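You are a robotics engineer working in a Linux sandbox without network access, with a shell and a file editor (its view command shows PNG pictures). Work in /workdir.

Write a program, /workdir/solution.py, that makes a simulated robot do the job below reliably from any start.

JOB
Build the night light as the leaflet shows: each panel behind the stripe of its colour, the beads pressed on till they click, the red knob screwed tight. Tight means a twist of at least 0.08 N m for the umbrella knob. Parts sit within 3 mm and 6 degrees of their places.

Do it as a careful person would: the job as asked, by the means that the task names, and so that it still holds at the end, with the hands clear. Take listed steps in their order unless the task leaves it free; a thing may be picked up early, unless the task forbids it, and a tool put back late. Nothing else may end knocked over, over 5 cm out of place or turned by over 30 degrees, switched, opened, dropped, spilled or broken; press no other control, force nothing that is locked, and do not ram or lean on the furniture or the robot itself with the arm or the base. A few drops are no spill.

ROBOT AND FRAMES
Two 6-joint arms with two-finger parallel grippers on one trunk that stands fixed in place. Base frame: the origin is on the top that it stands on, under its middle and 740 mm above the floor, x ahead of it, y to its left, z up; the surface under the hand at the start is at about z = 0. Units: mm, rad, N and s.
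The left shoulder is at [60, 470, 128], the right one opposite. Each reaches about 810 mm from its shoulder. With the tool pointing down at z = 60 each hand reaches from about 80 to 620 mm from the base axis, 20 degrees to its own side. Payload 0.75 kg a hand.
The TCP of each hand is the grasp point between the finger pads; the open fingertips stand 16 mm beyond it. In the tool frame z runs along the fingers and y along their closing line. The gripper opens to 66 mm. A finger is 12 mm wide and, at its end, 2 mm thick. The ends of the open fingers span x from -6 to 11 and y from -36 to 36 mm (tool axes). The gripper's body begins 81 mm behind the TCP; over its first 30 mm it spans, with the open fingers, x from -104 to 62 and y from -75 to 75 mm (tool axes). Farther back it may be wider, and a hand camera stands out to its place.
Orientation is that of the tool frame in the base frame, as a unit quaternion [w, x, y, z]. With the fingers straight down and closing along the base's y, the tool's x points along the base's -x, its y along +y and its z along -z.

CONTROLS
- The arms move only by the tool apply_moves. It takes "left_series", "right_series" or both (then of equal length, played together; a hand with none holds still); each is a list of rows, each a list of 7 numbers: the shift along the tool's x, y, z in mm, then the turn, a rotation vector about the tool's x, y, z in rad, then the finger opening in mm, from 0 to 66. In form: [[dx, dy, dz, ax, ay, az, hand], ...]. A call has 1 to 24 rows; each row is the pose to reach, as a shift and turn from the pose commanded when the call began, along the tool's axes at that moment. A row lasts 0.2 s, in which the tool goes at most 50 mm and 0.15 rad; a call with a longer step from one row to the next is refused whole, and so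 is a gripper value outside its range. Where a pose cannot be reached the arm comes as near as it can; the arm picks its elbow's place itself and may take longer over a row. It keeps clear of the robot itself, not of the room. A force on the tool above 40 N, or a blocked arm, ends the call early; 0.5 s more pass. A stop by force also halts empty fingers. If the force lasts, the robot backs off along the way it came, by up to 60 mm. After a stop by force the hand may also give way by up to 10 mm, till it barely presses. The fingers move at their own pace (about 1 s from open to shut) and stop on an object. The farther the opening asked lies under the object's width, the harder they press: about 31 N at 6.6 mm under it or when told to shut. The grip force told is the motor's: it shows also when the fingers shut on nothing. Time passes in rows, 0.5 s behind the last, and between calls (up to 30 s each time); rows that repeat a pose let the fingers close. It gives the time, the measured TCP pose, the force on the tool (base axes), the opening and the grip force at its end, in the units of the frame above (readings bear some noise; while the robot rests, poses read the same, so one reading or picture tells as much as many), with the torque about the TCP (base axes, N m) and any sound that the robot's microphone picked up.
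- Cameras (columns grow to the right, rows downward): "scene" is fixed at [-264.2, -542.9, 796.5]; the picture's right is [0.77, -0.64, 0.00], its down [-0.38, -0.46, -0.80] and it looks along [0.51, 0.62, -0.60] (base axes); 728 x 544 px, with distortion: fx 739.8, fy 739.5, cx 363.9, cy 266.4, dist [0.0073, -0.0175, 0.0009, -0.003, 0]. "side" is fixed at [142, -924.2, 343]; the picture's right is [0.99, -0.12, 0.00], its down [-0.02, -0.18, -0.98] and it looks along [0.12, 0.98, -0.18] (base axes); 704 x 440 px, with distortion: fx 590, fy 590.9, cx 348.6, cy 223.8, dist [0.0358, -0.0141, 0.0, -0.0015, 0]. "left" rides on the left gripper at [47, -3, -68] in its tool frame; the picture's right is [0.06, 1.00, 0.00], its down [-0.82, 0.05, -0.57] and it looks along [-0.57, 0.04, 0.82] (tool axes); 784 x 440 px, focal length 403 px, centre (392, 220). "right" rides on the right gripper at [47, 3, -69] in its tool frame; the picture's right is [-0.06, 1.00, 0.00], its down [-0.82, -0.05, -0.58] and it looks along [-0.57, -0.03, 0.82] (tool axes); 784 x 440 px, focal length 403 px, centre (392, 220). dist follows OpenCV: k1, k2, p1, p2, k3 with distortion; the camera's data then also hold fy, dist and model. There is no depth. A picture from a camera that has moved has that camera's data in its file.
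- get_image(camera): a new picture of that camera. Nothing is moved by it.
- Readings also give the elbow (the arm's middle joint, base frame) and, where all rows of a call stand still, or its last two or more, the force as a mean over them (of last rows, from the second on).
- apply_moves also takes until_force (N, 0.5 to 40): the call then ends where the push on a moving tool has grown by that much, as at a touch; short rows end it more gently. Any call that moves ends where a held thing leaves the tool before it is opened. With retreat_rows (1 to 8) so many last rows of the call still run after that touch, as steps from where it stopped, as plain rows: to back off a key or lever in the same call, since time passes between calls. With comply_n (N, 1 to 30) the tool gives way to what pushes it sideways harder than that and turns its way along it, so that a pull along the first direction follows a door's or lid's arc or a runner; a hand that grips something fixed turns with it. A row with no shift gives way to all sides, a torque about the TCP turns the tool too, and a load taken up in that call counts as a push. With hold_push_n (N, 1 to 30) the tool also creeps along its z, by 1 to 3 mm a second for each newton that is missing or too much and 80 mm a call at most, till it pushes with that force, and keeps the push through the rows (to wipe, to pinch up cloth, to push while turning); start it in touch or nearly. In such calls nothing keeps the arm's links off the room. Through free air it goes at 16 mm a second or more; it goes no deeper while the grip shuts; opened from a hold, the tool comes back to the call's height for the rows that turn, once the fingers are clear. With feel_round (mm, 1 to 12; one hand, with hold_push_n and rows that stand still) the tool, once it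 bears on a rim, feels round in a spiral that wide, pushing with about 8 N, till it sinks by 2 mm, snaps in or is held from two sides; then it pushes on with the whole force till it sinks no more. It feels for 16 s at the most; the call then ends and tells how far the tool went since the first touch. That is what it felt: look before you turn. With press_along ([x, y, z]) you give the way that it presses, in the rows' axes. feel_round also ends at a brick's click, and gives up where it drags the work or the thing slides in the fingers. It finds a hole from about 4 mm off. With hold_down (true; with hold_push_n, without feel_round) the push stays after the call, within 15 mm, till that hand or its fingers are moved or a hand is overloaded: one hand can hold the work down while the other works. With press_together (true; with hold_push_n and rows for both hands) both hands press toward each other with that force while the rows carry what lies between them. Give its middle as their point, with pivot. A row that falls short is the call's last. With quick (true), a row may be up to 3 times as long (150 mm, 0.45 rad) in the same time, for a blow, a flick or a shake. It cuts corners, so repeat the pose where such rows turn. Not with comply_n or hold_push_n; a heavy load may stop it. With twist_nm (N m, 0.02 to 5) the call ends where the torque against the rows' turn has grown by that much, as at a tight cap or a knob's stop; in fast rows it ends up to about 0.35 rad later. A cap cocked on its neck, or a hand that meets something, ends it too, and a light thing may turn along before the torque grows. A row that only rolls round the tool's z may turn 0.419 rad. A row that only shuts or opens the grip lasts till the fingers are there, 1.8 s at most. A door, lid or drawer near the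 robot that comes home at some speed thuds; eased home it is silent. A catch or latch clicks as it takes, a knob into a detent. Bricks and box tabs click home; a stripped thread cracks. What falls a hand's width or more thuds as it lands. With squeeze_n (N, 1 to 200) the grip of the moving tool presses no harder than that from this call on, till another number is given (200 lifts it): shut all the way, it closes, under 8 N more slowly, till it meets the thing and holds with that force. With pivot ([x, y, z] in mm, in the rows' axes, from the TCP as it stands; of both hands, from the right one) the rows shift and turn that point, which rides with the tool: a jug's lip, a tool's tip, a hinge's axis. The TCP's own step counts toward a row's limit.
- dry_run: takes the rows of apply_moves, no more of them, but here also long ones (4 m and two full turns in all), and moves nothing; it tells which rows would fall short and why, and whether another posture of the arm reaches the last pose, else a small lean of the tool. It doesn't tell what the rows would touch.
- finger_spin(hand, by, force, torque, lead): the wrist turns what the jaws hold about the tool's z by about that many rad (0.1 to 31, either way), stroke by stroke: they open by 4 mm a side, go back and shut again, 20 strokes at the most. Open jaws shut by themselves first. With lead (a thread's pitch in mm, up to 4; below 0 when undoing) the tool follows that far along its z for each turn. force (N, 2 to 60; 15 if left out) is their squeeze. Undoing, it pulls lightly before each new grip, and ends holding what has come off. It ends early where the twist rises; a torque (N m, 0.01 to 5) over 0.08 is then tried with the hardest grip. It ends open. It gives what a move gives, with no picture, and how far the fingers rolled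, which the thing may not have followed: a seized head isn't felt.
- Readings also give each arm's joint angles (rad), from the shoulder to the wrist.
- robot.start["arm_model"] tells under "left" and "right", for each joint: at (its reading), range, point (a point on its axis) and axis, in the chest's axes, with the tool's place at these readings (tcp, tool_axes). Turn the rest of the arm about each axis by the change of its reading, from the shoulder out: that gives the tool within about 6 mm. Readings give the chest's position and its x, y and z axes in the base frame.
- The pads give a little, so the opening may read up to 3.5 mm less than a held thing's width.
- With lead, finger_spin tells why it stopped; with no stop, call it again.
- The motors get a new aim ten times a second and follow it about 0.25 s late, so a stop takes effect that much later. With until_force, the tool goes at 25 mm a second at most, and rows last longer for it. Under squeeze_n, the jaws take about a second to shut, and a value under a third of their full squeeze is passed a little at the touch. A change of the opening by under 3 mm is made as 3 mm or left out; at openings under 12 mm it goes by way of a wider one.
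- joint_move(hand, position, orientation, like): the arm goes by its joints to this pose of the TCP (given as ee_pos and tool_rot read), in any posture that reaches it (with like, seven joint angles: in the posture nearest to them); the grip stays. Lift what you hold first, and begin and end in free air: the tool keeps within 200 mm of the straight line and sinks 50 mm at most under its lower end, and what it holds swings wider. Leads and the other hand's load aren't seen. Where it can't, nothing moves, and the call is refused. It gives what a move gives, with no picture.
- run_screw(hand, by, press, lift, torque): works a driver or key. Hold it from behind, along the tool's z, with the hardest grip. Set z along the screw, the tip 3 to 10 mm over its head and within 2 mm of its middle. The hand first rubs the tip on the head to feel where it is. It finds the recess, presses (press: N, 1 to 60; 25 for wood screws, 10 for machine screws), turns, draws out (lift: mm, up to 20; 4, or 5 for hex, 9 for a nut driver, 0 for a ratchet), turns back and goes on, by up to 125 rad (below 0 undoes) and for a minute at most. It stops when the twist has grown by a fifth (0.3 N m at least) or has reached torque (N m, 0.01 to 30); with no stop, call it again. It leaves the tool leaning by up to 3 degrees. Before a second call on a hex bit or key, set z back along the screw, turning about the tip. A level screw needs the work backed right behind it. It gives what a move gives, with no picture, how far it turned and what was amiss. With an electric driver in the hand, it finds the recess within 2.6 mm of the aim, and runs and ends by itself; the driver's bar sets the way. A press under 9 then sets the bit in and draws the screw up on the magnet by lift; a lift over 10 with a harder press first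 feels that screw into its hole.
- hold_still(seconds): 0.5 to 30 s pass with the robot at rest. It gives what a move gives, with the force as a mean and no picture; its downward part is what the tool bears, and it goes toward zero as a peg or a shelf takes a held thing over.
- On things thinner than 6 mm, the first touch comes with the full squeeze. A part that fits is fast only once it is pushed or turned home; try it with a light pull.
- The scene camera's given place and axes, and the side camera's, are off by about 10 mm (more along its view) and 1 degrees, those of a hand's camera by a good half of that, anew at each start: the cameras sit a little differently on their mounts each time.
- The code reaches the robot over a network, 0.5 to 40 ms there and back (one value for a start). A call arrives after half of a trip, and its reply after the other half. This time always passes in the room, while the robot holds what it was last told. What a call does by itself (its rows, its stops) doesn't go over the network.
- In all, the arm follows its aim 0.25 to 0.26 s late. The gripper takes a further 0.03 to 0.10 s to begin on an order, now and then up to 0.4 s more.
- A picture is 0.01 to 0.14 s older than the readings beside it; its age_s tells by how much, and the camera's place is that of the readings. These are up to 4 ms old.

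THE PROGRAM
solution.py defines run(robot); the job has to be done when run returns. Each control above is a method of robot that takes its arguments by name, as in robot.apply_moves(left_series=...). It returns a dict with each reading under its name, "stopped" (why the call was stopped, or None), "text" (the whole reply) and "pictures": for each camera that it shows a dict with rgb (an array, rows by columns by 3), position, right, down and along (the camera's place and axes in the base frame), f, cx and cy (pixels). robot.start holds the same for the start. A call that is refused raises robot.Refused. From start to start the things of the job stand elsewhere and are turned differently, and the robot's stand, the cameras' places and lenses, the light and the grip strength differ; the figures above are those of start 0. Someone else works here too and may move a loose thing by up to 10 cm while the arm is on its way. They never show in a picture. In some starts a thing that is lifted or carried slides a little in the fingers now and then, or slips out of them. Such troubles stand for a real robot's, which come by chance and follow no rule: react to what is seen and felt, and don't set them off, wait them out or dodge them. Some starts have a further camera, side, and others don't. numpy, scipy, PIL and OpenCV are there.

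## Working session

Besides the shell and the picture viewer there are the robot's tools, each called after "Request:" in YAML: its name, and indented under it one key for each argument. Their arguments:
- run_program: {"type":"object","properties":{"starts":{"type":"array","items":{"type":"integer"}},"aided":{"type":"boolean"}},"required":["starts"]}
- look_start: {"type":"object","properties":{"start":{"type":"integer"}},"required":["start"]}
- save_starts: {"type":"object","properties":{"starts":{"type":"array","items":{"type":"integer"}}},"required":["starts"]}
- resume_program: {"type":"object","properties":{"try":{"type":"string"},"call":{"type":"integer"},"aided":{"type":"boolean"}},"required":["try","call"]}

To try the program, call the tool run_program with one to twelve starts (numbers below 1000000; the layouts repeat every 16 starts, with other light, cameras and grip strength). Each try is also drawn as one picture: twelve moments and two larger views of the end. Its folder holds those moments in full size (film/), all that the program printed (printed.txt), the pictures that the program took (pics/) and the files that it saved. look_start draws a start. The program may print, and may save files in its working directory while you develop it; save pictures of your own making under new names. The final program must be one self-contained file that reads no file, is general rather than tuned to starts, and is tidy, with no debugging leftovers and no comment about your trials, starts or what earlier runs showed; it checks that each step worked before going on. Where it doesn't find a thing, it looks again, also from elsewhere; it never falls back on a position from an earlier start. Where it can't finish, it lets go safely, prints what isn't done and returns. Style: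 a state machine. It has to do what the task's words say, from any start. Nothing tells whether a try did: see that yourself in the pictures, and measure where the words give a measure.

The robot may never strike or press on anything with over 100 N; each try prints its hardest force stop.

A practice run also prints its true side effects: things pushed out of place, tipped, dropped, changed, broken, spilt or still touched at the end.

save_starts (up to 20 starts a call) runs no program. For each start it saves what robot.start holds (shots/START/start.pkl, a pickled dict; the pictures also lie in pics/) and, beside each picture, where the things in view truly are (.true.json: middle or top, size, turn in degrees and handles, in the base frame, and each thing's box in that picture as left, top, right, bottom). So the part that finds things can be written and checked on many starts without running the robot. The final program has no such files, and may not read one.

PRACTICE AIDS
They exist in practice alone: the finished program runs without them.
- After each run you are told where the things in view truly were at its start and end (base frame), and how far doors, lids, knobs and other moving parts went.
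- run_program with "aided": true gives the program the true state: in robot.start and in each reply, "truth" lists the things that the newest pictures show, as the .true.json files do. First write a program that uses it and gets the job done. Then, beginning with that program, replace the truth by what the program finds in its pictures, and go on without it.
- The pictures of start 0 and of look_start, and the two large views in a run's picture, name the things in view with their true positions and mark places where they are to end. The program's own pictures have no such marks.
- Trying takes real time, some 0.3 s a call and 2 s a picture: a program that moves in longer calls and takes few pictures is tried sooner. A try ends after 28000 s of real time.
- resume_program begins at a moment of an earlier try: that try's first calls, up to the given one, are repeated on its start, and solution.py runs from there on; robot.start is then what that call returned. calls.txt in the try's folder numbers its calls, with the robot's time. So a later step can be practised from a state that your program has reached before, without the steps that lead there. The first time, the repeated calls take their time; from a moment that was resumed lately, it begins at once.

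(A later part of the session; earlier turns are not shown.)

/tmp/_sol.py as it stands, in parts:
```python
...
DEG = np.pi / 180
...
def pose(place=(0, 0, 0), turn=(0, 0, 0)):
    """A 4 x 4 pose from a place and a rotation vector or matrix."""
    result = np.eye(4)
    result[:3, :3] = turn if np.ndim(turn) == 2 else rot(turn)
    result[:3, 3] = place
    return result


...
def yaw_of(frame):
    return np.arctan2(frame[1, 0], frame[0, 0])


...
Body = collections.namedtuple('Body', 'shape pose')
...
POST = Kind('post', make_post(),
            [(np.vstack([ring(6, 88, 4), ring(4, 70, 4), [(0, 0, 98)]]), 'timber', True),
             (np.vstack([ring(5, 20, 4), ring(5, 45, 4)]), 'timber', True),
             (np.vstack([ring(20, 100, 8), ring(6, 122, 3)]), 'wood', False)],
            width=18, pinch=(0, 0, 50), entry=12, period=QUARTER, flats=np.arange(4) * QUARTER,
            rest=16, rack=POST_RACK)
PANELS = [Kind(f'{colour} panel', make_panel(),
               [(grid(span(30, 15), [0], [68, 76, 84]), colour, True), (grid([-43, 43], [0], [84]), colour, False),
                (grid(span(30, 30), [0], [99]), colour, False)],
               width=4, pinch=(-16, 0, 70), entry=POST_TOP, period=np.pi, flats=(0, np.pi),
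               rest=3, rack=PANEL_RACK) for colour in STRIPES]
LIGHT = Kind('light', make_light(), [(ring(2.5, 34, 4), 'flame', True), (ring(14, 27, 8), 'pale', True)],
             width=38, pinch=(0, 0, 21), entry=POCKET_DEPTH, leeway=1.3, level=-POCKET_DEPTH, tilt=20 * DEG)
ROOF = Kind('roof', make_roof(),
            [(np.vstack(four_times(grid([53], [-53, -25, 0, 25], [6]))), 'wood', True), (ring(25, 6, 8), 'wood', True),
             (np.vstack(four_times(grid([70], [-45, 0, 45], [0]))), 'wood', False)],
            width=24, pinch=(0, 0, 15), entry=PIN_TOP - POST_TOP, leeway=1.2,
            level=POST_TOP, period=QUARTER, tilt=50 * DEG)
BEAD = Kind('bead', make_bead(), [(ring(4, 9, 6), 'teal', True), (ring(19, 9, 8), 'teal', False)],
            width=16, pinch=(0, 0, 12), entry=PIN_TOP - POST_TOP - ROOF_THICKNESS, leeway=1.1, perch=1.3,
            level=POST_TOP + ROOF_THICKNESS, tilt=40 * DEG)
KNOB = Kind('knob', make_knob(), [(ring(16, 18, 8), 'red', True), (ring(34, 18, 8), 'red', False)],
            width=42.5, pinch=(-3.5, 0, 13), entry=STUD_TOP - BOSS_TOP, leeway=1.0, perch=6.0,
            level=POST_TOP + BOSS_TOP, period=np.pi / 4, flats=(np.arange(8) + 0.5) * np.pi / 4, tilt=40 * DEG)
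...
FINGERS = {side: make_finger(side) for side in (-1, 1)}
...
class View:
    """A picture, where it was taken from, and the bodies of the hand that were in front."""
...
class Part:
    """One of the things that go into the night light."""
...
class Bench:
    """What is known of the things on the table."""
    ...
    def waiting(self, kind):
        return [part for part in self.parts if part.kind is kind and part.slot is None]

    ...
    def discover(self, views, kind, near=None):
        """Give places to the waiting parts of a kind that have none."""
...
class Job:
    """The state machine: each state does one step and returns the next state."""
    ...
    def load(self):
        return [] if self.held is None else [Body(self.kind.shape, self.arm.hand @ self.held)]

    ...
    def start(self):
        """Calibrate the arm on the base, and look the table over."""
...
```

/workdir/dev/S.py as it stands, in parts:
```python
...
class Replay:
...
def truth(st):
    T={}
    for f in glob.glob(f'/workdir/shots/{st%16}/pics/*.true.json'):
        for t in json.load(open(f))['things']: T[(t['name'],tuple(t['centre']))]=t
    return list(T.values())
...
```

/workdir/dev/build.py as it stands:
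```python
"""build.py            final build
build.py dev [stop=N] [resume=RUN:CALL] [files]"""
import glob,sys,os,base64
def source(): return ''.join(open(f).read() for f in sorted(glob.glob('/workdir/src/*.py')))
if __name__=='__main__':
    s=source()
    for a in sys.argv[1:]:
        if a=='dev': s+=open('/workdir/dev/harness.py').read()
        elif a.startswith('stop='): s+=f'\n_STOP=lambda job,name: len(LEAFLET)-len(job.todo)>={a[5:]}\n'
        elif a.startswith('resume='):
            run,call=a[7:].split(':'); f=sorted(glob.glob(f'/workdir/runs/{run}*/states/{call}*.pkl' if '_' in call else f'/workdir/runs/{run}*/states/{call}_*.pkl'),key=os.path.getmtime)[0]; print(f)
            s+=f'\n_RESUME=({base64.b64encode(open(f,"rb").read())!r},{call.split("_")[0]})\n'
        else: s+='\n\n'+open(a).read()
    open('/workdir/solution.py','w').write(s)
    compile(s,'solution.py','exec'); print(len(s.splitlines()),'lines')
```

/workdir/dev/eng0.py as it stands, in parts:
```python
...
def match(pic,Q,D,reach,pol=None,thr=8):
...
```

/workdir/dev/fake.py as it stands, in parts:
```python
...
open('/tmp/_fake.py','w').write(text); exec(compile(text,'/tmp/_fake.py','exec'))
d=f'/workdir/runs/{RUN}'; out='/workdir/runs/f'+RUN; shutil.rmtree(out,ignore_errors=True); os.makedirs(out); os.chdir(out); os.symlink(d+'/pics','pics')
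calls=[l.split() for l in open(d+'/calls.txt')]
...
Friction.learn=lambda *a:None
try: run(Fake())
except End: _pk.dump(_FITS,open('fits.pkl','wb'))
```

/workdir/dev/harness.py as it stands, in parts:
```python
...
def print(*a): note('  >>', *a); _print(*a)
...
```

```bash
cd /workdir/dev; cat > sh1.py <<'E'
import glob,re,collections,numpy as np,sys
S=collections.defaultdict(list)
for f in sorted(glob.glob('/workdir/runs/0[234]*/trace.txt')):
    run=f.split('/')[-2]
    if int(run[:3]) not in (25,28,31,33,34,42,44,48): continue
    state=None; G=collections.OrderedDict()
    for l in open(f):
        m=re.match(r'== (\d+) t=\S+ real=\S+ (\w+) (.*) \d+$',l.strip())
        if m: state=m.group(2); kind=m.group(3); k0=m.group(1); continue
        m=re.match(r'\s+fit#(\d+) (\w+) (.*) v(\d+) s([\d.]+) n(\d+)',l)
        if m and m.group(3)==kind:
            key=(state,m.group(2),kind.split()[-1],int(m.group(1)))
            G[key]=max(G.get(key,(0,0)),(float(m.group(5)),int(m.group(6))))
    for (st,fn,kind,n),(s,c) in G.items(): S[(kind,st,fn)].append((s,c,run,n))
for k in sorted(S):
    v=sorted(S[k]); a=np.array([x[0] for x in v])
    if len(v)>20: print(k,len(v),np.percentile(a,[1,5,25,50,90]).round(2),[(x[0],x[2][:3]+':'+x[2][9:],x[3]) for x in v[:4]])
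E
python3 sh1.py; cat harness.py
```

```text
('bead', 'approach', 'locate') 294 [0.17 0.68 0.82 0.88 0.98] [(0.0, '028:74', 430), (0.03, '034:115', 405), (0.04, '034:110', 450), (0.18, '025:65', 433)]
('bead', 'bring', 'locate_held') 293 [0.81 0.84 0.91 0.93 0.98] [(0.68, '025:61', 375), (0.7, '034:109', 492), (0.8, '033:101', 438), (0.81, '028:75', 383)]
('bead', 'insert', 'locate_held') 893 [0.75 0.81 0.89 0.93 0.98] [(0.66, '034:109', 502), (0.69, '034:109', 486), (0.7, '025:61', 380), (0.7, '025:61', 382)]
('bead', 'inspect', 'locate_over') 289 [0.75 0.81 0.88 0.91 0.98] [(0.73, '028:81', 445), (0.75, '025:61', 463), (0.75, '031:85', 365), (0.75, '034:117', 441)]
('bead', 'line_up', 'locate_held') 369 [0.76 0.84 0.9  0.93 0.98] [(0.62, '025:61', 369), (0.68, '034:109', 495), (0.68, '034:109', 498), (0.72, '025:61', 378)]
('bead', 'press', 'refit') 288 [0.78 0.81 0.86 0.9  0.95] [(0.75, '031:85', 368), (0.77, '034:113', 379), (0.78, '042:450012', 387), (0.78, '042:139', 385)]
('bead', 'take', 'locate_held') 576 [0.67 0.72 0.82 0.9  0.98] [(0.55, '025:61', 442), (0.63, '031:87', 380), (0.64, '034:111', 478), (0.65, '028:78', 396)]
('bead', 'take', 'refit') 578 [0.54 0.6  0.69 0.78 0.93] [(0.01, '034:113', 389), (0.03, '028:76', 423), (0.49, '042:136', 448), (0.5, '033:105', 390)]
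('knob', 'approach', 'locate') 86 [0.72 0.75 0.81 0.85 0.9 ] [(0.7, '028:79', 619), (0.72, '031:95', 501), (0.73, '025:61', 508), (0.73, '033:108', 510)]
('knob', 'bring', 'locate_held') 73 [0.63 0.67 0.75 0.77 0.83] [(0.61, '031:85', 494), (0.64, '028:79', 648), (0.66, '042:134', 536), (0.66, '042:133', 490)]
('knob', 'insert', 'locate_held') 133 [0.65 0.67 0.72 0.76 0.82] [(0.6, '031:85', 501), (0.65, '028:79', 674), (0.65, '042:133', 495), (0.66, '025:64', 513)]
('knob', 'line_up', 'locate_held') 108 [0.64 0.68 0.73 0.77 0.83] [(0.57, '031:85', 497), (0.64, '028:80', 558), (0.66, '042:134', 539), (0.66, '042:134', 542)]
('knob', 'regrip', 'locate') 165 [0.56 0.83 0.86 0.89 0.92] [(0.1, '031:92', 563), (0.14, '031:93', 557), (0.79, '042:140', 599), (0.8, '028:79', 689)]
('knob', 'screw', 'locate') 235 [0.53 0.64 0.73 0.8  0.9 ] [(0.16, '031:93', 553), (0.24, '031:92', 559), (0.52, '033:108', 539), (0.54, '033:108', 534)]
('knob', 'take', 'locate_held') 172 [0.67 0.71 0.76 0.82 0.86] [(0.64, '031:94', 518), (0.64, '028:79', 645), (0.68, '031:85', 489), (0.69, '025:63', 598)]
('knob', 'take', 'refit') 172 [0.74 0.75 0.81 0.86 0.91] [(0.73, '025:61', 510), (0.73, '042:450012', 504), (0.74, '025:65', 513), (0.74, '028:74', 512)]
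('light', 'approach', 'locate') 78 [0.09 0.83 0.86 0.88 0.91] [(0.05, '033:99', 35), (0.1, '034:112', 35), (0.18, '042:140', 36), (0.82, '031:87', 35)]
('light', 'bring', 'locate_held') 75 [0.7  0.73 0.76 0.79 0.84] [(0.68, '031:88', 47), (0.71, '042:135', 47), (0.71, '031:85', 46), (0.73, '028:80', 47)]
('light', 'insert', 'locate_held') 236 [0.66 0.7  0.75 0.78 0.82] [(0.65, '034:115', 55), (0.65, '028:79', 58), (0.66, '028:79', 56), (0.67, '031:85', 53)]
('light', 'inspect', 'locate_over') 75 [0.78 0.81 0.85 0.87 0.88] [(0.77, '025:61', 59), (0.79, '042:141', 59), (0.8, '033:100', 60), (0.81, '028:84', 60)]
('light', 'line_up', 'locate_held') 100 [0.75 0.75 0.79 0.81 0.84] [(0.71, '042:135', 50), (0.75, '031:85', 49), (0.75, '033:103', 50), (0.75, '031:96', 49)]
('light', 'take', 'locate_held') 150 [0.71 0.74 0.78 0.81 0.84] [(0.7, '042:140', 50), (0.71, '025:65', 43), (0.72, '028:79', 41), (0.73, '031:95', 43)]
('light', 'take', 'refit') 150 [0.76 0.78 0.81 0.83 0.87] [(0.73, '031:85', 39), (0.76, '034:115', 39), (0.76, '042:450012', 40), (0.77, '033:103', 40)]
('panel', 'approach', 'locate') 321 [0.35 0.4  0.86 0.94 1.  ] [(0.31, '028:79', 265), (0.32, '028:79', 217), (0.34, '028:79', 241), (0.35, '028:79', 211)]
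('panel', 'bring', 'locate_held') 313 [0.76 0.85 0.92 0.95 0.99] [(0.72, '028:76', 261), (0.74, '025:67', 324), (0.76, '031:89', 240), (0.76, '034:115', 287)]
('panel', 'insert', 'locate_held') 1705 [0.75 0.83 0.91 0.94 0.98] [(0.63, '031:89', 267), (0.63, '031:89', 303), (0.63, '031:89', 320), (0.63, '031:89', 269)]
('panel', 'inspect', 'locate_over') 303 [0.71 0.77 0.88 0.95 1.  ] [(0.55, '033:100', 345), (0.61, '031:89', 224), (0.69, '025:62', 310), (0.71, '034:116', 260)]
('panel', 'line_up', 'locate_held') 689 [0.77 0.82 0.91 0.94 0.99] [(0.61, '031:89', 243), (0.75, '031:89', 372), (0.75, '031:89', 375), (0.75, '025:67', 327)]
('panel', 'recover', 'locate_held') 24 [0.66 0.71 0.84 0.88 0.96] [(0.65, '031:89', 340), (0.71, '025:67', 321), (0.74, '031:89', 259), (0.76, '031:89', 803)]
('panel', 'take', 'locate_held') 598 [0.77 0.87 0.93 0.96 0.99] [(0.63, '028:82', 368), (0.65, '031:89', 237), (0.74, '033:107', 315), (0.76, '025:65', 249)]
('panel', 'take', 'refit') 598 [0.73 0.85 0.93 0.96 0.99] [(0.5, '025:68', 233), (0.65, '025:68', 307), (0.68, '028:79', 386), (0.69, '025:65', 244)]
('post', 'approach', 'locate') 300 [0.67 0.71 0.76 0.8  0.84] [(0.64, '031:85', 146), (0.65, '031:88', 123), (0.67, '042:450012', 121), (0.67, '031:88', 150)]
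('post', 'bring', 'locate_held') 300 [0.76 0.78 0.82 0.85 0.89] [(0.72, '033:108', 160), (0.75, '042:133', 127), (0.76, '034:115', 170), (0.76, '031:95', 159)]
('post', 'insert', 'locate_held') 1004 [0.73 0.77 0.81 0.84 0.88] [(0.47, '033:99', 129), (0.48, '028:76', 131), (0.49, '031:90', 117), (0.71, '033:108', 111)]
('post', 'inspect', 'locate_over') 300 [0.7  0.73 0.77 0.81 0.85] [(0.68, '033:108', 119), (0.68, '042:450012', 91), (0.69, '042:450012', 118), (0.7, '033:108', 181)]
('post', 'line_up', 'locate_held') 482 [0.74 0.77 0.81 0.84 0.88] [(0.73, '033:108', 109), (0.73, '033:108', 163), (0.73, '033:108', 166), (0.74, '031:85', 76)]
('post', 'take', 'locate_held') 600 [0.74 0.78 0.82 0.85 0.88] [(0.71, '033:108', 98), (0.71, '033:108', 69), (0.72, '034:115', 105), (0.73, '031:85', 68)]
('post', 'take', 'refit') 600 [0.75 0.77 0.82 0.86 0.89] [(0.55, '033:104', 129), (0.72, '033:108', 96), (0.72, '048:102402', 66), (0.72, '048:102402', 96)]
('roof', 'approach', 'locate') 78 [0.04 0.72 0.9  0.92 0.95] [(0.03, '028:82', 443), (0.04, '042:136', 332), (0.06, '048:102402', 322), (0.12, '025:69', 310)]
('roof', 'bring', 'locate_held') 106 [0.68 0.72 0.76 0.8  0.88] [(0.68, '025:61', 331), (0.68, '025:62', 515), (0.7, '028:73', 332), (0.71, '044:153', 324)]
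('roof', 'insert', 'locate_held') 256 [0.63 0.7  0.76 0.79 0.86] [(0.43, '025:62', 509), (0.45, '025:62', 471), (0.62, '034:118', 356), (0.63, '028:74', 350)]
('roof', 'inspect', 'locate_over') 72 [0.84 0.87 0.9  0.91 0.94] [(0.8, '034:118', 360), (0.86, '034:113', 349), (0.86, '033:97', 354), (0.87, '028:80', 367)]
('roof', 'line_up', 'locate_held') 110 [0.62 0.71 0.76 0.8  0.84] [(0.49, '025:62', 475), (0.62, '034:118', 350), (0.67, '025:61', 334), (0.71, '044:153', 327)]
('roof', 'take', 'locate_held') 148 [0.7  0.72 0.77 0.8  0.85] [(0.7, '025:72', 307), (0.7, '025:72', 309), (0.71, '028:73', 329), (0.71, '031:85', 317)]
('roof', 'take', 'refit') 148 [0.78 0.8  0.84 0.86 0.9 ] [(0.76, '025:61', 321), (0.78, '033:106', 336), (0.78, '028:74', 332), (0.79, '028:77', 311)]


# ======================= development harness =======================
import pickle as _pk, os as _os, time as _tm, zlib as _zl, base64 as _b64, sys as _sys, traceback as _tb
np.set_printoptions(precision=2, suppress=True, linewidth=200)
_RESUME = None
_STOP = None
_LOG = []
def note(*a):
    line = ' '.join(str(x) for x in a); _LOG.append(line)
    with open('trace.txt', 'a') as f: f.write(line + '\n')
_print = print
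def print(*a): note('  >>', *a); _print(*a)
class Rec:
    def __init__(s, robot):
        s._r = robot; s.start = robot.start; s.Refused = robot.Refused; s.n = 0
        s.f = open('rec.pkl', 'wb'); s._put(('start', {}, robot.start))
    def _put(s, item):
        _pk.dump(item, s.f); s.f.flush()
    def __getattr__(s, name):
        fn = getattr(s._r, name)
        def call(**kw):
            s.n += 1
            try: r = fn(**kw)
            except s.Refused as e:
                s._put((name, kw, ('refused', str(e)))); note('REFUSED', s.n, e); raise
            if name == 'get_image': s._put((name, kw, {**r, 'pictures': {c: {**p, 'rgb': None} for c, p in r['pictures'].items()}}))
            else:
                s._put((name, kw, r)); p = prose(r)
                if r['stopped'] or p or name not in ('apply_moves', 'joint_move') or len(kw) > 1 and name == 'apply_moves': note('  !!', s.n, name, r['stopped'], p)
            return r
        return call
def prose(r): return ' | '.join(l for l in r['text'].splitlines() if not l.startswith(('left_', 'right_', 'chest', 'time_s', 'left joints', 'right joints')))
def six(t): return (np.r_[t[:3], t[3:] / DEG]).round(2)
def _name(shape):
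    for k in (POST, *PANELS, LIGHT, ROOF, BEAD, KNOB):
        if k.shape is shape: return k.name
    return 'plate' if shape is PLATE else 'other'
_SHARED = [PLATE, JIG, TRUNK, ARM_FOOT] + [x for k in (POST, *PANELS, LIGHT, ROOF, BEAD, KNOB) for x in (k, k.shape, k.rack) if x is not None]
_CLASSES = {c.__name__: c for c in (Job, Arm, Bench, Part, Chain, Calibration, Friction, Body, Fit)}
def _dump(job, state, robot):
    import io
    class P(_pk.Pickler):
        def persistent_id(s, o):
            if o is robot: return ('robot',)
            if isinstance(o, View): return ('none',)
            if isinstance(o, type) and o.__name__ in _CLASSES: return ('class', o.__name__)
            if isinstance(o, dict) and 'text' in o and 'stopped' in o and 'pictures' in o: return ('reply', {k: v for k, v in o.items() if k != 'pictures'})
            for i, x in enumerate(_SHARED):
                if o is x: return ('shared', i)
        def reducer_override(s, o):
            if type(o) in (Body, Fit): return type(o), tuple(o)
            return NotImplemented
    b = io.BytesIO(); P(b, 2).dump((job, state)); return b.getvalue()
def _load(data, robot):
    import io
    class U(_pk.Unpickler):
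        def persistent_load(s, p): return {'robot': lambda: robot, 'none': lambda: None, 'class': lambda: _CLASSES[p[1]], 'reply': lambda: p[1], 'shared': lambda: _SHARED[p[1]]}[p[0]]()
    return U(io.BytesIO(data)).load()
_FITS = []
def _instrument(robot, job):
    global fit
    plain = fit; look = Arm.look; follow = Arm.follow
    def fit(views, shape, start, spread, others=(), *a, **k):
        f = plain(views, shape, start, spread, others, *a, **k)
        if getattr(views[-1], 'n', None) and job.bench and _sys._getframe(2).f_code.co_name != 'discover':
            v = views[-1]; about = v.hand @ PADS if _sys._getframe(1).f_code.co_name in ('locate_held', 'sway') else start
            note(f'    fit#{v.n} {_sys._getframe(1).f_code.co_name} {_name(shape)} v{len(views)} s{f.share:.2f} n{f.count}', six(untwist(inv(about) @ f.pose @ inv(start) @ about)))
            _FITS.append(dict(n=v.n, name=_name(shape), start=start, pose=f.pose, camera=v.camera, hand=v.hand, gap=job.arm.gap, others=[(_SHARED.index(b.shape), b.pose) for b in others if any(b.shape is x for x in _SHARED)]))
        return f
    def look2(s):
        v = look(s); v.n = robot.n; return v
    def follow2(s, *paths, **k):
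        r = follow(s, *paths, **k)
        if job.bench:
            goal = paths[-1][-1]; e = np.r_[s.hand[:3, 3] - goal[:3, 3], untwist(s.hand @ inv(goal))[3:]]
            f = _sys._getframe(1)
            while f.f_code.co_name == 'move': f = f.f_back
            who = f.f_code.co_name
            note(f'  move#{robot.n} {who}{k.get("push") or ""} x{sum(map(len, paths))} to', goal[:3, 3].round(1), 'err', six(e), 'F', s.reading('contact_force'), 'gap', s.gap, *(('off', job.off_seat()) if job.held is not None and who not in ('take', 'get_clear') else ()))
        return r
    Arm.look = look2; Arm.follow = follow2
def run(robot):
    robot = Rec(robot); t0 = _tm.time()
    if _RESUME:
        job, name, robot.n = *_load(_b64.b64decode(_RESUME[0]), robot), _RESUME[1]; state = getattr(job, name); job.__dict__.setdefault('shunned', []); job.__dict__.setdefault('steps', 0)
        for k, v in Job.__dict__.get('_defaults', {}).items(): job.__dict__.setdefault(k, v)
    else: job = Job(robot); state = job.start
    _instrument(robot, job); _os.makedirs('states', exist_ok=True)
    try:
        while state:
            note(f'== {robot.n} t={job.arm.reply["time_s"]:.0f} real={_tm.time()-t0:.0f} {state.__name__}', *((job.kind.name, job.todo[0][1]) if job.todo else ()))
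            open(f'states/{robot.n}_{state.__name__}.pkl', 'wb').write(_dump(job, state.__name__, robot))
            if _STOP and _STOP(job, state.__name__): break
            was = state.__name__
            state = job.step(state) if hasattr(job, 'step') else state()
            if was == 'start' and job.bench:
                note('plate', job.bench.plate[:3, 3], yaw_of(job.bench.plate) / DEG, [(p.kind.name, None if p.pose is None else p.pose[:2, 3].round().tolist()) for p in job.bench.parts])
    except Exception:
        note(_tb.format_exc()); print(_tb.format_exc()[-600:])
    _pk.dump(_FITS, open('fits.pkl', 'wb'))
    print('left', len(job.todo), 'calls', robot.n, 'sim', job.arm.reply['time_s'], 'real', round(_tm.time() - t0))
```

```bash
cd /workdir; cat src/50_planning.py src/55_setup.py; grep -n "fit#\(2[0-9]\|3[0-2]\) \|^plate\|^== " runs/f047_start102402/trace.txt | sed -n 1,90p
```

```text
# ---------------------------------------------------------------- planning

class Space:
    """The free room for the hand, and what it carries, among some bodies."""

    CELL, ORIGIN, SIZE = 2.0, np.array([-300, -500]), (600, 620)
    MARGINS = (1, 3, 6, 10, 16)
    FLOORS = (1, 1, 1, 20, 48)      # the wide margins also keep clear of loose parts that are not known
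    STRIDES = {0: 3, 1: 4, 3: 6, 6: 11, 10: 20, 16: 36}     # mm a row, by the margin that is kept

    def __init__(self, arm, bodies, opening, load=None):
        self.arm = arm
        heights = np.full(self.SIZE, -99, np.float32)
        solids = [carry(frame, solid) for shape, frame in bodies for solid in shape.solids]
        for solid in sorted(solids, key=lambda corners: corners[:, 2].max()):
            cv2.fillConvexPoly(heights, cv2.convexHull(self.cells(solid)[:, ::-1].copy()), solid[:, 2].max())
        discs = [cv2.getStructuringElement(cv2.MORPH_ELLIPSE, (margin | 1,) * 2) for margin in self.MARGINS]
        self.levels = np.array([np.maximum(cv2.dilate(heights, disc) + margin, floor)
                                for disc, margin, floor in zip(discs, self.MARGINS, self.FLOORS)])
        moving = fingers_at(np.eye(4), opening) + ([load] if load else [])
        self.points = np.vstack([PALM] + [carry(frame, shape.skin) for shape, frame in moving])

    def cells(self, points):
        cells = ((points[:, :2] - self.ORIGIN) / self.CELL).round()
        return np.clip(cells, 0, np.array(self.SIZE) - 1).astype(np.int32)

    def margin(self, hand):
        """The widest of the margins that the hand keeps there; 0 if it touches."""
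        points = carry(hand, self.points)
        x, y = self.cells(points).T
        return (0, *self.MARGINS)[(points[:, 2] > self.levels[:, x, y]).all(1).sum()]

    def clearance(self, hand):
        """The margin kept there; 0 also if the arm cannot get there."""
        margin = self.margin(hand)
        return margin if margin and self.arm.posture(hand) is not None else 0

    def stops(self, start, goal):
        """Postures worth going through: behind, over and between two poses."""
        arm = self.arm
        first, last = arm.polar(start), arm.polar(goal)
        places = [arm.polar(hand @ pose(-Z * by)) for hand in (start, goal) for by in (30, 70)]
        for end in (first, last):
            places += [end + [out, 0, up, 0, 0, 0] for out, up in grid([0, 50, -50], [25, 60, 110, 170])]
        for share, height in grid([0.3, 0.7], [200, 260]):
            places.append(first + share * (last - first))
            places[-1][2] = height
        hands = [arm.eased(arm.from_polar(place), (12, -12, 25, -25)) for place in places]
        return [arm.posture(hand) for hand in hands if self.clearance(hand)]

    def leg(self, first, last, ends):
        """The poses, their spacing and their margins on turning the joints evenly; None if the hand would touch."""
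        count = int(norm((last - first) * [450, 400, 300, 150, 150, 80]) / 9) + 1
        before, steps = self.arm.calibration.hand(first), []
        for angles in np.linspace(first, last, count + 1)[1:]:
            hand = self.arm.calibration.hand(angles)
            margin = self.margin(hand) if self.arm.allows(angles) else 0
            if not margin and min(stretch(hand, end) for end in ends) > 12:
                return None
            steps.append((hand, stretch(before, hand), margin))
            before = hand
        return steps

    def route(self, goal):
        """Poses a row apart that lead to the goal, keeping wide margins where they can; None if there is no way."""
        arm = self.arm
        if arm.posture(goal) is None:
            return None
        postures = [arm.angles, arm.posture(goal), *self.stops(arm.hand, goal)]
        hands = [arm.calibration.hand(angles) for angles in postures]
        ways, queue, order = {0: (0.0, [])}, [], itertools.count()

        def offer(cost, stop, source, steps=None):
            heapq.heappush(queue, (cost + stretch(hands[stop], goal), next(order), cost, stop, source, steps))

        reached = 0
        while reached != 1:
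            for stop in set(range(len(hands))) - set(ways) if reached is not None else ():
                offer(ways[reached][0] + stretch(hands[reached], hands[stop]) + 15, stop, reached)
            if not queue:
                return None
            *_, cost, stop, source, steps = heapq.heappop(queue)
            reached = None
            if stop in ways:
                continue
            if steps:
                ways[stop], reached = (cost, ways[source][1] + steps), stop
            elif steps := self.leg(postures[source], postures[stop], hands[:2]):
                risk = sum(length * (36 / self.STRIDES[margin]) ** 1.6 for _, length, margin in steps)
                offer(ways[source][0] + risk + 15, stop, source, steps)
        return self.paced(ways[1][1])

    def paced(self, steps):
        """Thin the steps out to rows, slowly where there is little room and toward the end."""
        margins = [margin for *_, margin in steps] + [6]
        rows, due, before = [], 0.0, self.arm.hand
        for k, (hand, length, _) in enumerate(steps):
            turn = norm(untwist(inv(before) @ hand)[3:])
            share = max(length / self.STRIDES[min(margins[max(k - 2, 0):k + 4])], turn / 0.13)
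            if due and due + share > 1:
                rows, due = rows + [before], 0.0
            due, before = due + share, hand
        return rows + [before]


def share_in_sight(hand, points, bodies):
    """How many of the points no body would hide from the hand's camera."""
    eye, hidden = carry(hand, CAMERA_PLACE), np.zeros(len(points), bool)
    for shape, frame in bodies:
        hidden |= shape.hides(carry(inv(frame), eye), carry(inv(frame), points))
    return 1 - hidden.mean()


def around(hand, target, distance):
    """Poses that look at the target from all sides, first those across the hand's present view."""
    turns = np.array([90, -90, 0, 45, -45, 135, -135, 180]) * DEG
    return [aimed(target, yaw_of(hand) + turn, (0, -15 * DEG), distance) for turn in turns]


def aimed(target, yaw, tilt, distance):
    """The pose of the hand from which its camera has the target well in the picture."""
    hand = hand_pose(0, yaw, rot(Z * yaw) @ np.r_[tilt, 0])
    return shifted(hand, target - carry(hand, CAMERA_PLACE + distance * rot(Y * -21 * DEG) @ Z))


# ------------------------------------------------------------------- setup

# Poses from which the table is looked over: radius, bearing, height, outward lean, spin (mm, degrees).
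LOOKOUTS = [(270, -31, 250, 0, -49), (380, -20, 220, -20, -150), (380, -65, 280, -20, -150), (460, -65, 280, 0, -45),
            (460, -65, 240, -10, 30), (460, -50, 260, 0, 120), (300, -80, 280, 0, 150), (300, -70, 230, 0, -165),
            (320, -30, 220, 0, 30), (330, -55, 240, 0, -100)]
# Views of the base that move every joint: yaw, two tilts (degrees) and distance.
TOUR = [(-150, -25, 20, 230), (-150, 25, 0, 270), (-120, 25, -20, 330), (-30, -25, -20, 330), (30, -25, 20, 270),
        (60, -25, -20, 330), (30, 25, -20, 270), (-30, 25, -20, 330), (-30, 25, 20, 230)]


def lookouts(arm):
    return [arm.from_polar((radius, bearing * DEG, z, 0, lean * DEG, spin * DEG))
            for radius, bearing, z, lean, spin in LOOKOUTS]


def park(arm):
    """Take an idle arm over to its own side."""
    side = np.sign(arm.shoulder[1])
    if arm.hand[1, 3] * side < 300:
        arm.jump(hand_pose((380, 440 * side, 240)))


def calibrate(arm):
    """Find the base, and learn from views of it where the hand truly is.

    Returns the base's pose and the pictures taken.
    """
    views, sightings = [], []

    def sight(view, guess, reach):
        found = sight_plate(view, guess, reach)
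        views.append(view)
        if found.share > 0.7 and found.count > 200:
            sightings.append((view, found._replace(pose=inv(view.camera) @ found.pose)))
        return upright((*found.pose[:2, 3], PLATE_TOP), yaw_of(found.pose))

    def solve(plate):
        return arm.calibration.solve([(arm.angles_at(view), found) for view, found in sightings], plate)

    for lookout in lookouts(arm):
        arm.jump(lookout)
        view = mask_dark_fingers(arm.look())
        plate = sight(view, spot_plate(view), 9)
        if sightings:
            break
    else:
        raise Trouble('the base is nowhere to be seen')
    for yaw, roll, pitch, distance in TOUR:
        plate, _ = solve(plate)
        hand = aimed(plate[:3, 3], yaw * DEG, np.array([roll, pitch]) * DEG, distance)
        if arm.posture(hand) is not None:
            arm.move(hand)
            sight(mask_dark_fingers(arm.look()), plate, 24)
    first = arm.mounts[0]
    mount = first @ twist(np.mean([untwist(inv(first) @ mount) for mount in arm.mounts], 0))
    arm.calibration = Calibration(arm.chain, mount)
    plate, misfits = solve(plate)
    while misfits.max() > 4 and len(sightings) > 5:
        del sightings[misfits.argmax()]
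        plate, misfits = solve(plate)
    if len(sightings) < 5 or misfits.max() > 4:
        raise Trouble('the views of the base do not agree')

    for view in views:
        view.camera, view.usable[:] = arm.calibration.mount, True
    fingers = fit(views[1::2], finger_outline(arm.gap), np.eye(4), [0, 0, 0, 0, 0, 0.05], reaches=(12, 8, 4, 2, 1.5))
    fingers = fit(views[1::2], finger_outline(arm.gap), fingers.pose, [1, 1, 1, 0, 0, 0.05], reaches=(3, 2, 1.5))
    arm.calibration.fingers = fingers.pose
    return plate, [arm.place_view(view, arm.angles_at(view)) for view in views]
1:== 0 t=0 real=0 start light 0
8:plate [294.62 238.77  18.  ] 0.7472173330909739 [('light', [205.0, 114.0]), ('post', None), ('post', [319.0, 369.0]), ('post', [215.0, 369.0]), ('post', [371.0, 370.0]), ('blue panel', [313.0, 464.0]), ('green panel', None), ('yellow panel', [270.0, 464.0]), ('pink panel', [356.0, 465.0]), ('roof', [348.0, 18.0]), ('bead', [119.0, 344.0]), ('bead', [135.0, 261.0]), ('bead', [141.0, 199.0]), ('bead', [190.0, 268.0]), ('knob', [134.0, 42.0])]
9:== 32 t=49 real=29 choose light 0
10:== 32 t=49 real=30 approach light 0
15:== 35 t=83 real=30 take light 0
33:== 43 t=88 real=31 bring light 0
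43:== 46 t=93 real=33 line_up light 0
53:== 49 t=96 real=33 insert light 0
80:== 58 t=103 real=35 inspect light 0
84:== 59 t=103 real=35 advance light 0
85:== 59 t=103 real=35 choose post 0
86:== 59 t=103 real=35 approach post 0
91:== 62 t=107 real=36 take post 0
109:== 70 t=113 real=38 bring post 0
118:== 73 t=117 real=39 line_up post 0
137:== 79 t=122 real=40 insert post 0
172:== 90 t=132 real=42 inspect post 0
176:== 91 t=132 real=42 advance post 0
177:== 91 t=132 real=42 choose post 1
178:== 91 t=132 real=42 approach post 1
183:== 94 t=138 real=43 take post 1
201:== 102 t=144 real=44 bring post 1
210:== 105 t=148 real=45 line_up post 1
248:== 116 t=157 real=46 insert post 1
283:== 127 t=166 real=48 inspect post 1
287:== 128 t=166 real=48 advance post 1
288:== 128 t=166 real=48 choose post 2
289:== 128 t=166 real=48 approach post 2
294:== 131 t=170 real=49 take post 2
312:== 139 t=176 real=50 bring post 2
321:== 142 t=184 real=52 line_up post 2
331:== 145 t=186 real=52 insert post 2
358:== 154 t=194 real=54 inspect post 2
363:== 155 t=194 real=54 advance post 2
364:== 155 t=194 real=54 choose post 3
365:== 155 t=194 real=54 seek post 3
367:== 158 t=199 real=55 choose post 3
368:== 158 t=199 real=55 approach post 3
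373:== 161 t=204 real=56 take post 3
391:== 169 t=210 real=57 bring post 3
400:== 172 t=216 real=58 line_up post 3
428:== 181 t=223 real=60 insert post 3
463:== 192 t=233 real=61 inspect post 3
468:== 193 t=233 real=62 advance post 3
469:== 193 t=233 real=62 choose blue panel 0
470:== 193 t=233 real=62 approach blue panel 0
475:== 197 t=241 real=62 take blue panel 0
485:== 205 t=246 real=63 bring blue panel 0
491:== 210 t=260 real=64 line_up blue panel 0
504:== 216 t=264 real=64 insert blue panel 0
528:== 231 t=281 real=65 inspect blue panel 0
535:== 232 t=281 real=65 advance blue panel 0
536:== 232 t=281 real=65 choose green panel 1
537:== 232 t=281 real=65 seek green panel 1
539:== 235 t=286 real=66 choose green panel 1
541:== 235 t=286 real=66 recover green panel 1
543:== 236 t=288 real=66 choose green panel 1
544:== 236 t=288 real=66 seek green panel 1
547:== 239 t=292 real=67 choose green panel 1
548:== 239 t=292 real=67 approach green panel 1
553:== 242 t=295 real=68 take green panel 1
571:== 250 t=300 real=68 bring green panel 1
581:== 253 t=308 real=70 line_up green panel 1
626:== 265 t=319 real=72 insert green panel 1
650:== 273 t=330 real=73 line_up green panel 1
675:== 282 t=339 real=73 recover green panel 1
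```

```bash
cd /workdir; for f in runs/0[234]*/trace.txt; do n=$(grep -m1 "^plate" $f | grep -o "('[a-z ]*', None)" | tr '\n' ' '); [ -n "$n" ] && echo "$f $n"; done; ls runs/0[234]*/trace.txt | wc -l; cd dev; cat >> sh1.py <<'E'
print()
for k in sorted(S):
    if k[1:] in (('approach','locate'),('take','refit')) :
        print(k,[(x[0],x[2][:3]+':'+x[2][9:],x[3]) for x in sorted(S[k]) if x[0]<(0.76 if k[0]=='panel' else 0.66 if k[1]=='approach' else 0.55)])
E
python3 sh1.py | tail -13
```

```text
runs/020_start5/trace.txt ('knob', None) 
runs/020_start6/trace.txt ('green panel', None) ('yellow panel', None) 
runs/021_start37/trace.txt ('bead', None) ('knob', None) 
runs/022_start39/trace.txt ('roof', None) 
runs/022_start41/trace.txt ('yellow panel', None) 
runs/022_start42/trace.txt ('blue panel', None) 
runs/022_start44/trace.txt ('bead', None) ('knob', None) 
runs/023_start47/trace.txt ('knob', None) 
runs/024_start46/trace.txt ('blue panel', None) 
runs/024_start47/trace.txt ('knob', None) 
runs/024_start52/trace.txt ('knob', None) 
runs/024_start57/trace.txt ('roof', None) 
runs/025_start61/trace.txt ('blue panel', None) 
runs/025_start63/trace.txt ('knob', None) 
runs/028_start79/trace.txt ('knob', None) 
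runs/031_start95/trace.txt ('knob', None) 
runs/033_start97/trace.txt ('roof', None) 
118

('bead', 'approach', 'locate') [(0.0, '028:74', 430), (0.03, '034:115', 405), (0.04, '034:110', 450), (0.18, '025:65', 433), (0.6, '025:61', 436), (0.61, '044:153', 375), (0.62, '028:73', 384), (0.62, '033:101', 427), (0.62, '034:113', 393), (0.62, '042:138', 457), (0.62, '033:105', 386), (0.63, '025:65', 398), (0.65, '034:115', 408)]
('bead', 'take', 'refit') [(0.01, '034:113', 389), (0.03, '028:76', 423), (0.49, '042:136', 448), (0.5, '033:105', 390), (0.51, '034:117', 453), (0.53, '028:77', 410), (0.54, '034:115', 412), (0.54, '042:133', 377), (0.54, '042:142', 367)]
('knob', 'approach', 'locate') []
('knob', 'take', 'refit') []
('light', 'approach', 'locate') [(0.05, '033:99', 35), (0.1, '034:112', 35), (0.18, '042:140', 36)]
('light', 'take', 'refit') []
('panel', 'approach', 'locate') [(0.31, '028:79', 265), (0.32, '028:79', 217), (0.34, '028:79', 241), (0.35, '028:79', 211), (0.35, '028:79', 283), (0.35, '028:79', 332), (0.35, '028:79', 223), (0.36, '028:79', 229), (0.36, '028:79', 326), (0.36, '028:79', 271), (0.38, '028:79', 235), (0.39, '025:66', 207), (0.39, '028:79', 187), (0.39, '028:79', 199), (0.39, '028:79', 247), (0.4, '028:79', 205), (0.4, '028:79', 289), (0.42, '028:79', 277), (0.43, '028:79', 193), (0.44, '028:79', 259), (0.45, '028:79', 253), (0.45, '028:79', 378), (0.68, '025:68', 303), (0.68, '025:68', 269), (0.69, '025:65', 242), (0.69, '028:79', 384), (0.7, '028:74', 257), (0.71, '028:84', 218), (0.72, '028:84', 249), (0.73, '028:82', 238), (0.74, '025:68', 229), (0.75, '034:114', 236)]
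('panel', 'take', 'refit') [(0.5, '025:68', 233), (0.65, '025:68', 307), (0.68, '028:79', 386), (0.69, '025:65', 244), (0.7, '025:65', 247), (0.73, '025:68', 231), (0.73, '042:138', 247), (0.75, '048:102402', 225)]
('post', 'approach', 'locate') [(0.64, '031:85', 146), (0.65, '031:88', 123)]
('post', 'take', 'refit') []
('roof', 'approach', 'locate') [(0.03, '028:82', 443), (0.04, '042:136', 332), (0.06, '048:102402', 322), (0.12, '025:69', 310)]
('roof', 'take', 'refit') []
```

```bash
cd /workdir/dev; cat > sv1.py <<'E'
# collect survey views of dev runs -> /workdir/dev/survey/RUN.pkl
from S import *
import os
os.makedirs('survey',exist_ok=True)
class Got(BaseException): pass
def grab(s,views,kind,near=None): raise Got(s,views)
Bench.discover=grab
runs=[d.split('/')[-2] for d in sorted(glob.glob('/workdir/runs/0[234]*/rec.pkl'))]
runs=[r for r in runs if int(r[:3]) in (22,23,24,25,28,31,33,34,42,44,48)][int(sys.argv[1])::2]
for r in runs:
    if os.path.exists(f'survey/{r}.pkl'): continue
    try:
        rb=Replay(r+'/'[:0] if False else r); job=Job(rb); job.start()
    except Got as g:
        b,views=g.args
        pickle.dump(dict(plate=b.plate,shoulder=job.arm.shoulder,views=[dict(image=np.clip(v.image*64,0,65535).astype('u2'),focal=v.focal,centre=v.centre,camera=v.camera,hand=v.hand,blockers=[p for _,p in v.blockers]) for v in views]) if 0 else dict(plate=b.plate,shoulder=job.arm.shoulder,views=[dict(camera=v.camera,hand=v.hand,told=v.told,focal=v.focal,centre=v.centre,blockers=[p for _,p in v.blockers]) for v in views]),open(f'survey/{r}.pkl','wb')); print(r,len(views),flush=True)
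    except BaseException as e: print(r,'fail',repr(e)[:80],flush=True)
E
sed -i 's#^def rundir(d): .*#def rundir(d): return f"/workdir/runs/{d}" if __import__("os").path.isdir(f"/workdir/runs/{d}") else sorted(glob.glob(f"/workdir/runs/{d}*"))[0]#' S.py
export OMP_NUM_THREADS=1; (timeout 560 python3 sv1.py 0 > /tmp/sv0.txt 2>&1 &) ; timeout 560 python3 sv1.py 1 > /tmp/sv1.txt 2>&1; sleep 5; cat /tmp/sv0.txt /tmp/sv1.txt | awk '{print $2,$3,$4,$5,$6,$7}' | sort | uniq -c; cat ../src/47_motion.py | sed -n 1,215p | grep -n "def place_view" -A14; ls ../runs/047_start102402/pics | head -40 | tr '\n' ' '
```

```text
     99 16     
95:    def place_view(self, view, angles):
96-        view.hand = self.calibration.hand(angles)
97-        view.camera = self.calibration.camera(angles)
98-        view.blockers = fingers_at(view.hand, self.gap)
99-        return view
100-
101-    # Where the arm can go.
102-
103-    def polar(self, hand):
104-        """A hand's pose as seen from the shoulder: radius, bearing, height, tilt and spin."""
105-        dx, dy = hand[:2, 3] - self.shoulder[:2]
106-        bearing = np.arctan2(dy, dx)
107-        turn = rot(-Z * bearing) @ hand[:3, :3] @ hand_pose(0)[:3, :3]
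108-        tilt = unit(np.cross(Z, turn[:, 2])) * lean_of(turn)
109-        return np.r_[np.hypot(dx, dy), bearing, hand[2, 3], tilt[:2], yaw_of(rot(-tilt) @ turn)]
000_left.json 000_left.png 000_right.json 000_right.png 000_scene.json 000_scene.png 000_side.json 000_side.png 002_left.json 002_left.png 005_left.json 005_left.png 007_left.json 007_left.png 009_left.json 009_left.png 012_left.json 012_left.png 014_left.json 014_left.png 017_left.json 017_left.png 019_left.json 019_left.png 022_left.json 022_left.png 024_left.json 024_left.png 027_left.json 027_left.png 029_left.json 029_left.png 032_left.json 032_left.png 034_left.json 034_left.png 037_left.json 037_left.png 039_left.json 039_left.png 
```

```bash
cd /workdir/dev; sed -e 's#^try: run(Fake())#def grab(b,views,kind,near=None):\n    pickle.dump(dict(plate=b.plate,shoulder=JOB[0].arm.shoulder,views=[dict(camera=v.camera,hand=v.hand,told=v.told,focal=v.focal,centre=v.centre,blockers=[p for _,p in v.blockers]) for v in views]),open(f"/workdir/dev/survey/{RUN}.pkl","wb")); os._exit(0)\nBench.discover=grab\ntry: run(Fake())#' -e "s#out='/workdir/runs/f'+RUN#out='/tmp/f'+RUN#" fake.py > fake_sv.py; export OMP_NUM_THREADS=1; python3 fake_sv.py 047_start102402 048_start102402; ls survey | wc -l
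cat > SV.py <<'E'
from S import *
def survey(r):
    d=pickle.load(open(f'/workdir/dev/survey/{r}.pkl','rb'))
    F=[x for x in sorted(glob.glob(f'/workdir/runs/{r}/pics/*_left.png')) if '/000_' not in x][:len(d['views'])]
    V=[]
    for f,v in zip(F,d['views']):
        w=View(dict(rgb=cv2.imread(f)[...,::-1],f=v['focal'],cx=v['centre'][0]+.5,cy=v['centre'][1]+.5,position=[0,0,0],right=X,down=Y,along=Z),v['camera'],v['hand'],[Body(s,p) for s,p in zip(FINGERS.values(),v['blockers'])]); V.append(w)
    return Bench(d['plate'],d['shoulder']),V
def surveys(): return [f.split('/')[-1][:-4] for f in sorted(glob.glob('/workdir/dev/survey/*.pkl'))]
E
cat > sv2.py <<'E'
from SV import *
import S
b,V=survey(sys.argv[1])
plain=locate
def loc(views,kind,guess,*a,**k):
    f=plain(views,kind,guess,*a,**k); print('   ',kind.name,guess[:2,3],round(yaw_of(guess)/DEG),'->',f.pose[:3,3],round(yaw_of(f.pose)/DEG,1),round(f.share,2),f.count); return f
S.locate=loc
pc=candidates
def cand(*a):
    for g,w in pc(*a):
        print('cand',g[:2,3],round(w,2)); yield g,w
S.candidates=cand
for k in (POST,*PANELS)*2: b.discover(V,k)
E
python3 sv2.py 047_start102402
```

```text
100
cand [372. 372.] 0.74
    post [372. 372.] 0 -> [370.94 369.75  15.66] 0.4 0.69 2428
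cand [212. 372.] 0.73
    post [212. 372.] 0 -> [214.82 368.66  16.  ] 0.9 0.57 2373
cand [320. 364.] 0.69
    post [320. 364.] 0 -> [318.96 369.13  15.79] 0.3 0.7 2399
cand [268. 372.] 0.62
    post [268. 372.] 0 -> [267.18 368.39  16.26] 1.0 0.53 2544
cand [ 348. -192.] 0.51
    post [ 348. -192.] 0 -> [ 351.66 -183.77   15.84] 65.0 0.39 586
cand [216. 356.] 0.5
cand [320. 380.] 0.48
cand [360. 360.] 0.48
    post [360. 360.] 0 -> [369.   368.82  16.63] 9.5 0.39 1528
cand [ 304. -236.] 0.47
    post [ 304. -236.] 0 -> [ 314.9  -238.59   18.38] 18.7 0.34 1075
cand [224. 388.] 0.46
    post [224. 388.] 0 -> [218.   375.18  15.8 ] 16.5 0.28 1084
cand [ 304. -220.] 0.45
    post [ 304. -220.] 0 -> [ 312.87 -231.09   15.29] -3.6 0.33 1042
cand [ 312. -200.] 0.39
    post [ 312. -200.] 0 -> [ 324.71 -197.62   15.06] 80.0 0.38 1048
cand [312. 460.] 0.61
    blue panel [312. 460.] 90 -> [312.71 464.04   2.46] 90.5 0.53 844
cand [228. 468.] 0.52
    green panel [228. 468.] 90 -> [228.87 462.02   2.66] 90.7 0.47 572
cand [236. 504.] 0.28
    green panel [236. 504.] 60 -> [229.7 499.4   2.2] 62.9 0.24 674
cand [224. 428.] 0.27
    green panel [224. 428.] 80 -> [232.33 418.91   3.56] 70.6 0.26 367
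cand [268. 464.] 0.58
    yellow panel [268. 464.] 90 -> [270.16 463.69   2.23] 90.5 0.51 786
cand [356. 468.] 0.56
    pink panel [356. 468.] 90 -> [355.74 464.54   2.5 ] 90.4 0.59 739
cand [372. 372.] 0.74
cand [212. 372.] 0.73
cand [320. 364.] 0.69
cand [268. 372.] 0.62
    post [268. 372.] 0 -> [267.18 368.39  16.26] 1.0 0.53 2544
cand [ 348. -192.] 0.51
    post [ 348. -192.] 0 -> [ 351.66 -183.77   15.84] 65.0 0.39 586
cand [216. 356.] 0.5
cand [228. 468.] 0.52
    green panel [228. 468.] 90 -> [228.87 462.02   2.66] 90.7 0.47 572
cand [236. 504.] 0.28
    green panel [236. 504.] 60 -> [226.53 497.02   1.79] 72.9 0.23 556
cand [224. 428.] 0.27
    green panel [224. 428.] 80 -> [232.31 418.89   3.53] 70.6 0.26 360
```

```bash
cd /workdir/dev; cat > sv3.py <<'E'
from SV import *
import S
out=[]
plain=locate; pc=candidates
for r in surveys()[int(sys.argv[1])::2]:
    b,V=survey(r); L=[]; W=[0]
    def loc(views,kind,guess,*a,**k):
        f=plain(views,kind,guess,*a,**k); L.append((r,kind.name,f.pose,f.share,f.count,W[0])); return f
    def cand(*a):
        for g,w in pc(*a): W[0]=w; yield g,w
    S.locate=loc; S.candidates=cand
    for k in (POST,*PANELS,LIGHT,ROOF,KNOB,BEAD): b.discover(V,k)
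    # then false candidates: one more waiting part of each kind
    for k in (POST,*PANELS,LIGHT,ROOF,KNOB,BEAD):
        if all(p.pose is not None for p in b.waiting(k)):
            b.parts.append(Part(k)); b.discover(V,k); b.parts.pop()
    out.append((r,b.plate,L)); pickle.dump(out,open(f'/tmp/sv3_{sys.argv[1]}.pkl','wb'))
E
export OMP_NUM_THREADS=1; (timeout 1500 python3 sv3.py 0 > /tmp/sv0.txt 2>&1 &) ; timeout 570 python3 sv3.py 1 > /tmp/sv1.txt 2>&1; cat /tmp/sv0.txt /tmp/sv1.txt; python3 -c "
from S import *
print([(t['name'],t['centre']) for t in truth(2)])
print(len(pickle.load(open('/tmp/sv3_0.pkl','rb'))),len(pickle.load(open('/tmp/sv3_1.pkl','rb'))))"
```

```text
[('battery light', [209.0, 111.0, 21.0]), ('corner post', [222.0, 365.0, 64.0]), ('corner post', [274.0, 365.0, 64.0]), ('corner post', [326.0, 365.0, 64.0]), ('corner post', [378.0, 365.0, 64.0]), ('side panel', [321.0, 460.0, 48.0]), ('side panel', [237.0, 460.0, 48.0]), ('side panel', [363.0, 460.0, 48.0]), ('side panel', [279.0, 460.0, 48.0]), ('roof plate', [350.0, 13.0, 15.0]), ('cap bead', [127.0, 343.0, 9.0]), ('cap bead', [196.0, 266.0, 9.0]), ('cap bead', [145.0, 197.0, 9.0]), ('cap bead', [140.0, 259.0, 9.0]), ('umbrella knob', [136.0, 40.0, 18.0]), ('paint case', [310.0, -395.0, 26.0])]
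12 12
```

```bash
cd /workdir/dev; pkill -f sv3.py; sed -i 's#^out=\[\]#out=pickle.load(open(f"/tmp/sv3_{sys.argv[1]}.pkl","rb"))#; s#^    b,V=survey(r); L=#    if r in [o[0] for o in out]: continue\n    b,V=survey(r); L=#' sv3.py; export OMP_NUM_THREADS=1; nohup python3 sv3.py 0 > /tmp/sv0.txt 2>&1 & 
cd /workdir/dev; export OMP_NUM_THREADS=1; python3 sv3.py 1 > /tmp/sv1.txt 2>&1
```

```text
Still running in the background as job /tmp/bash_jobs.1000/864385760e64 (pid 15812).
```

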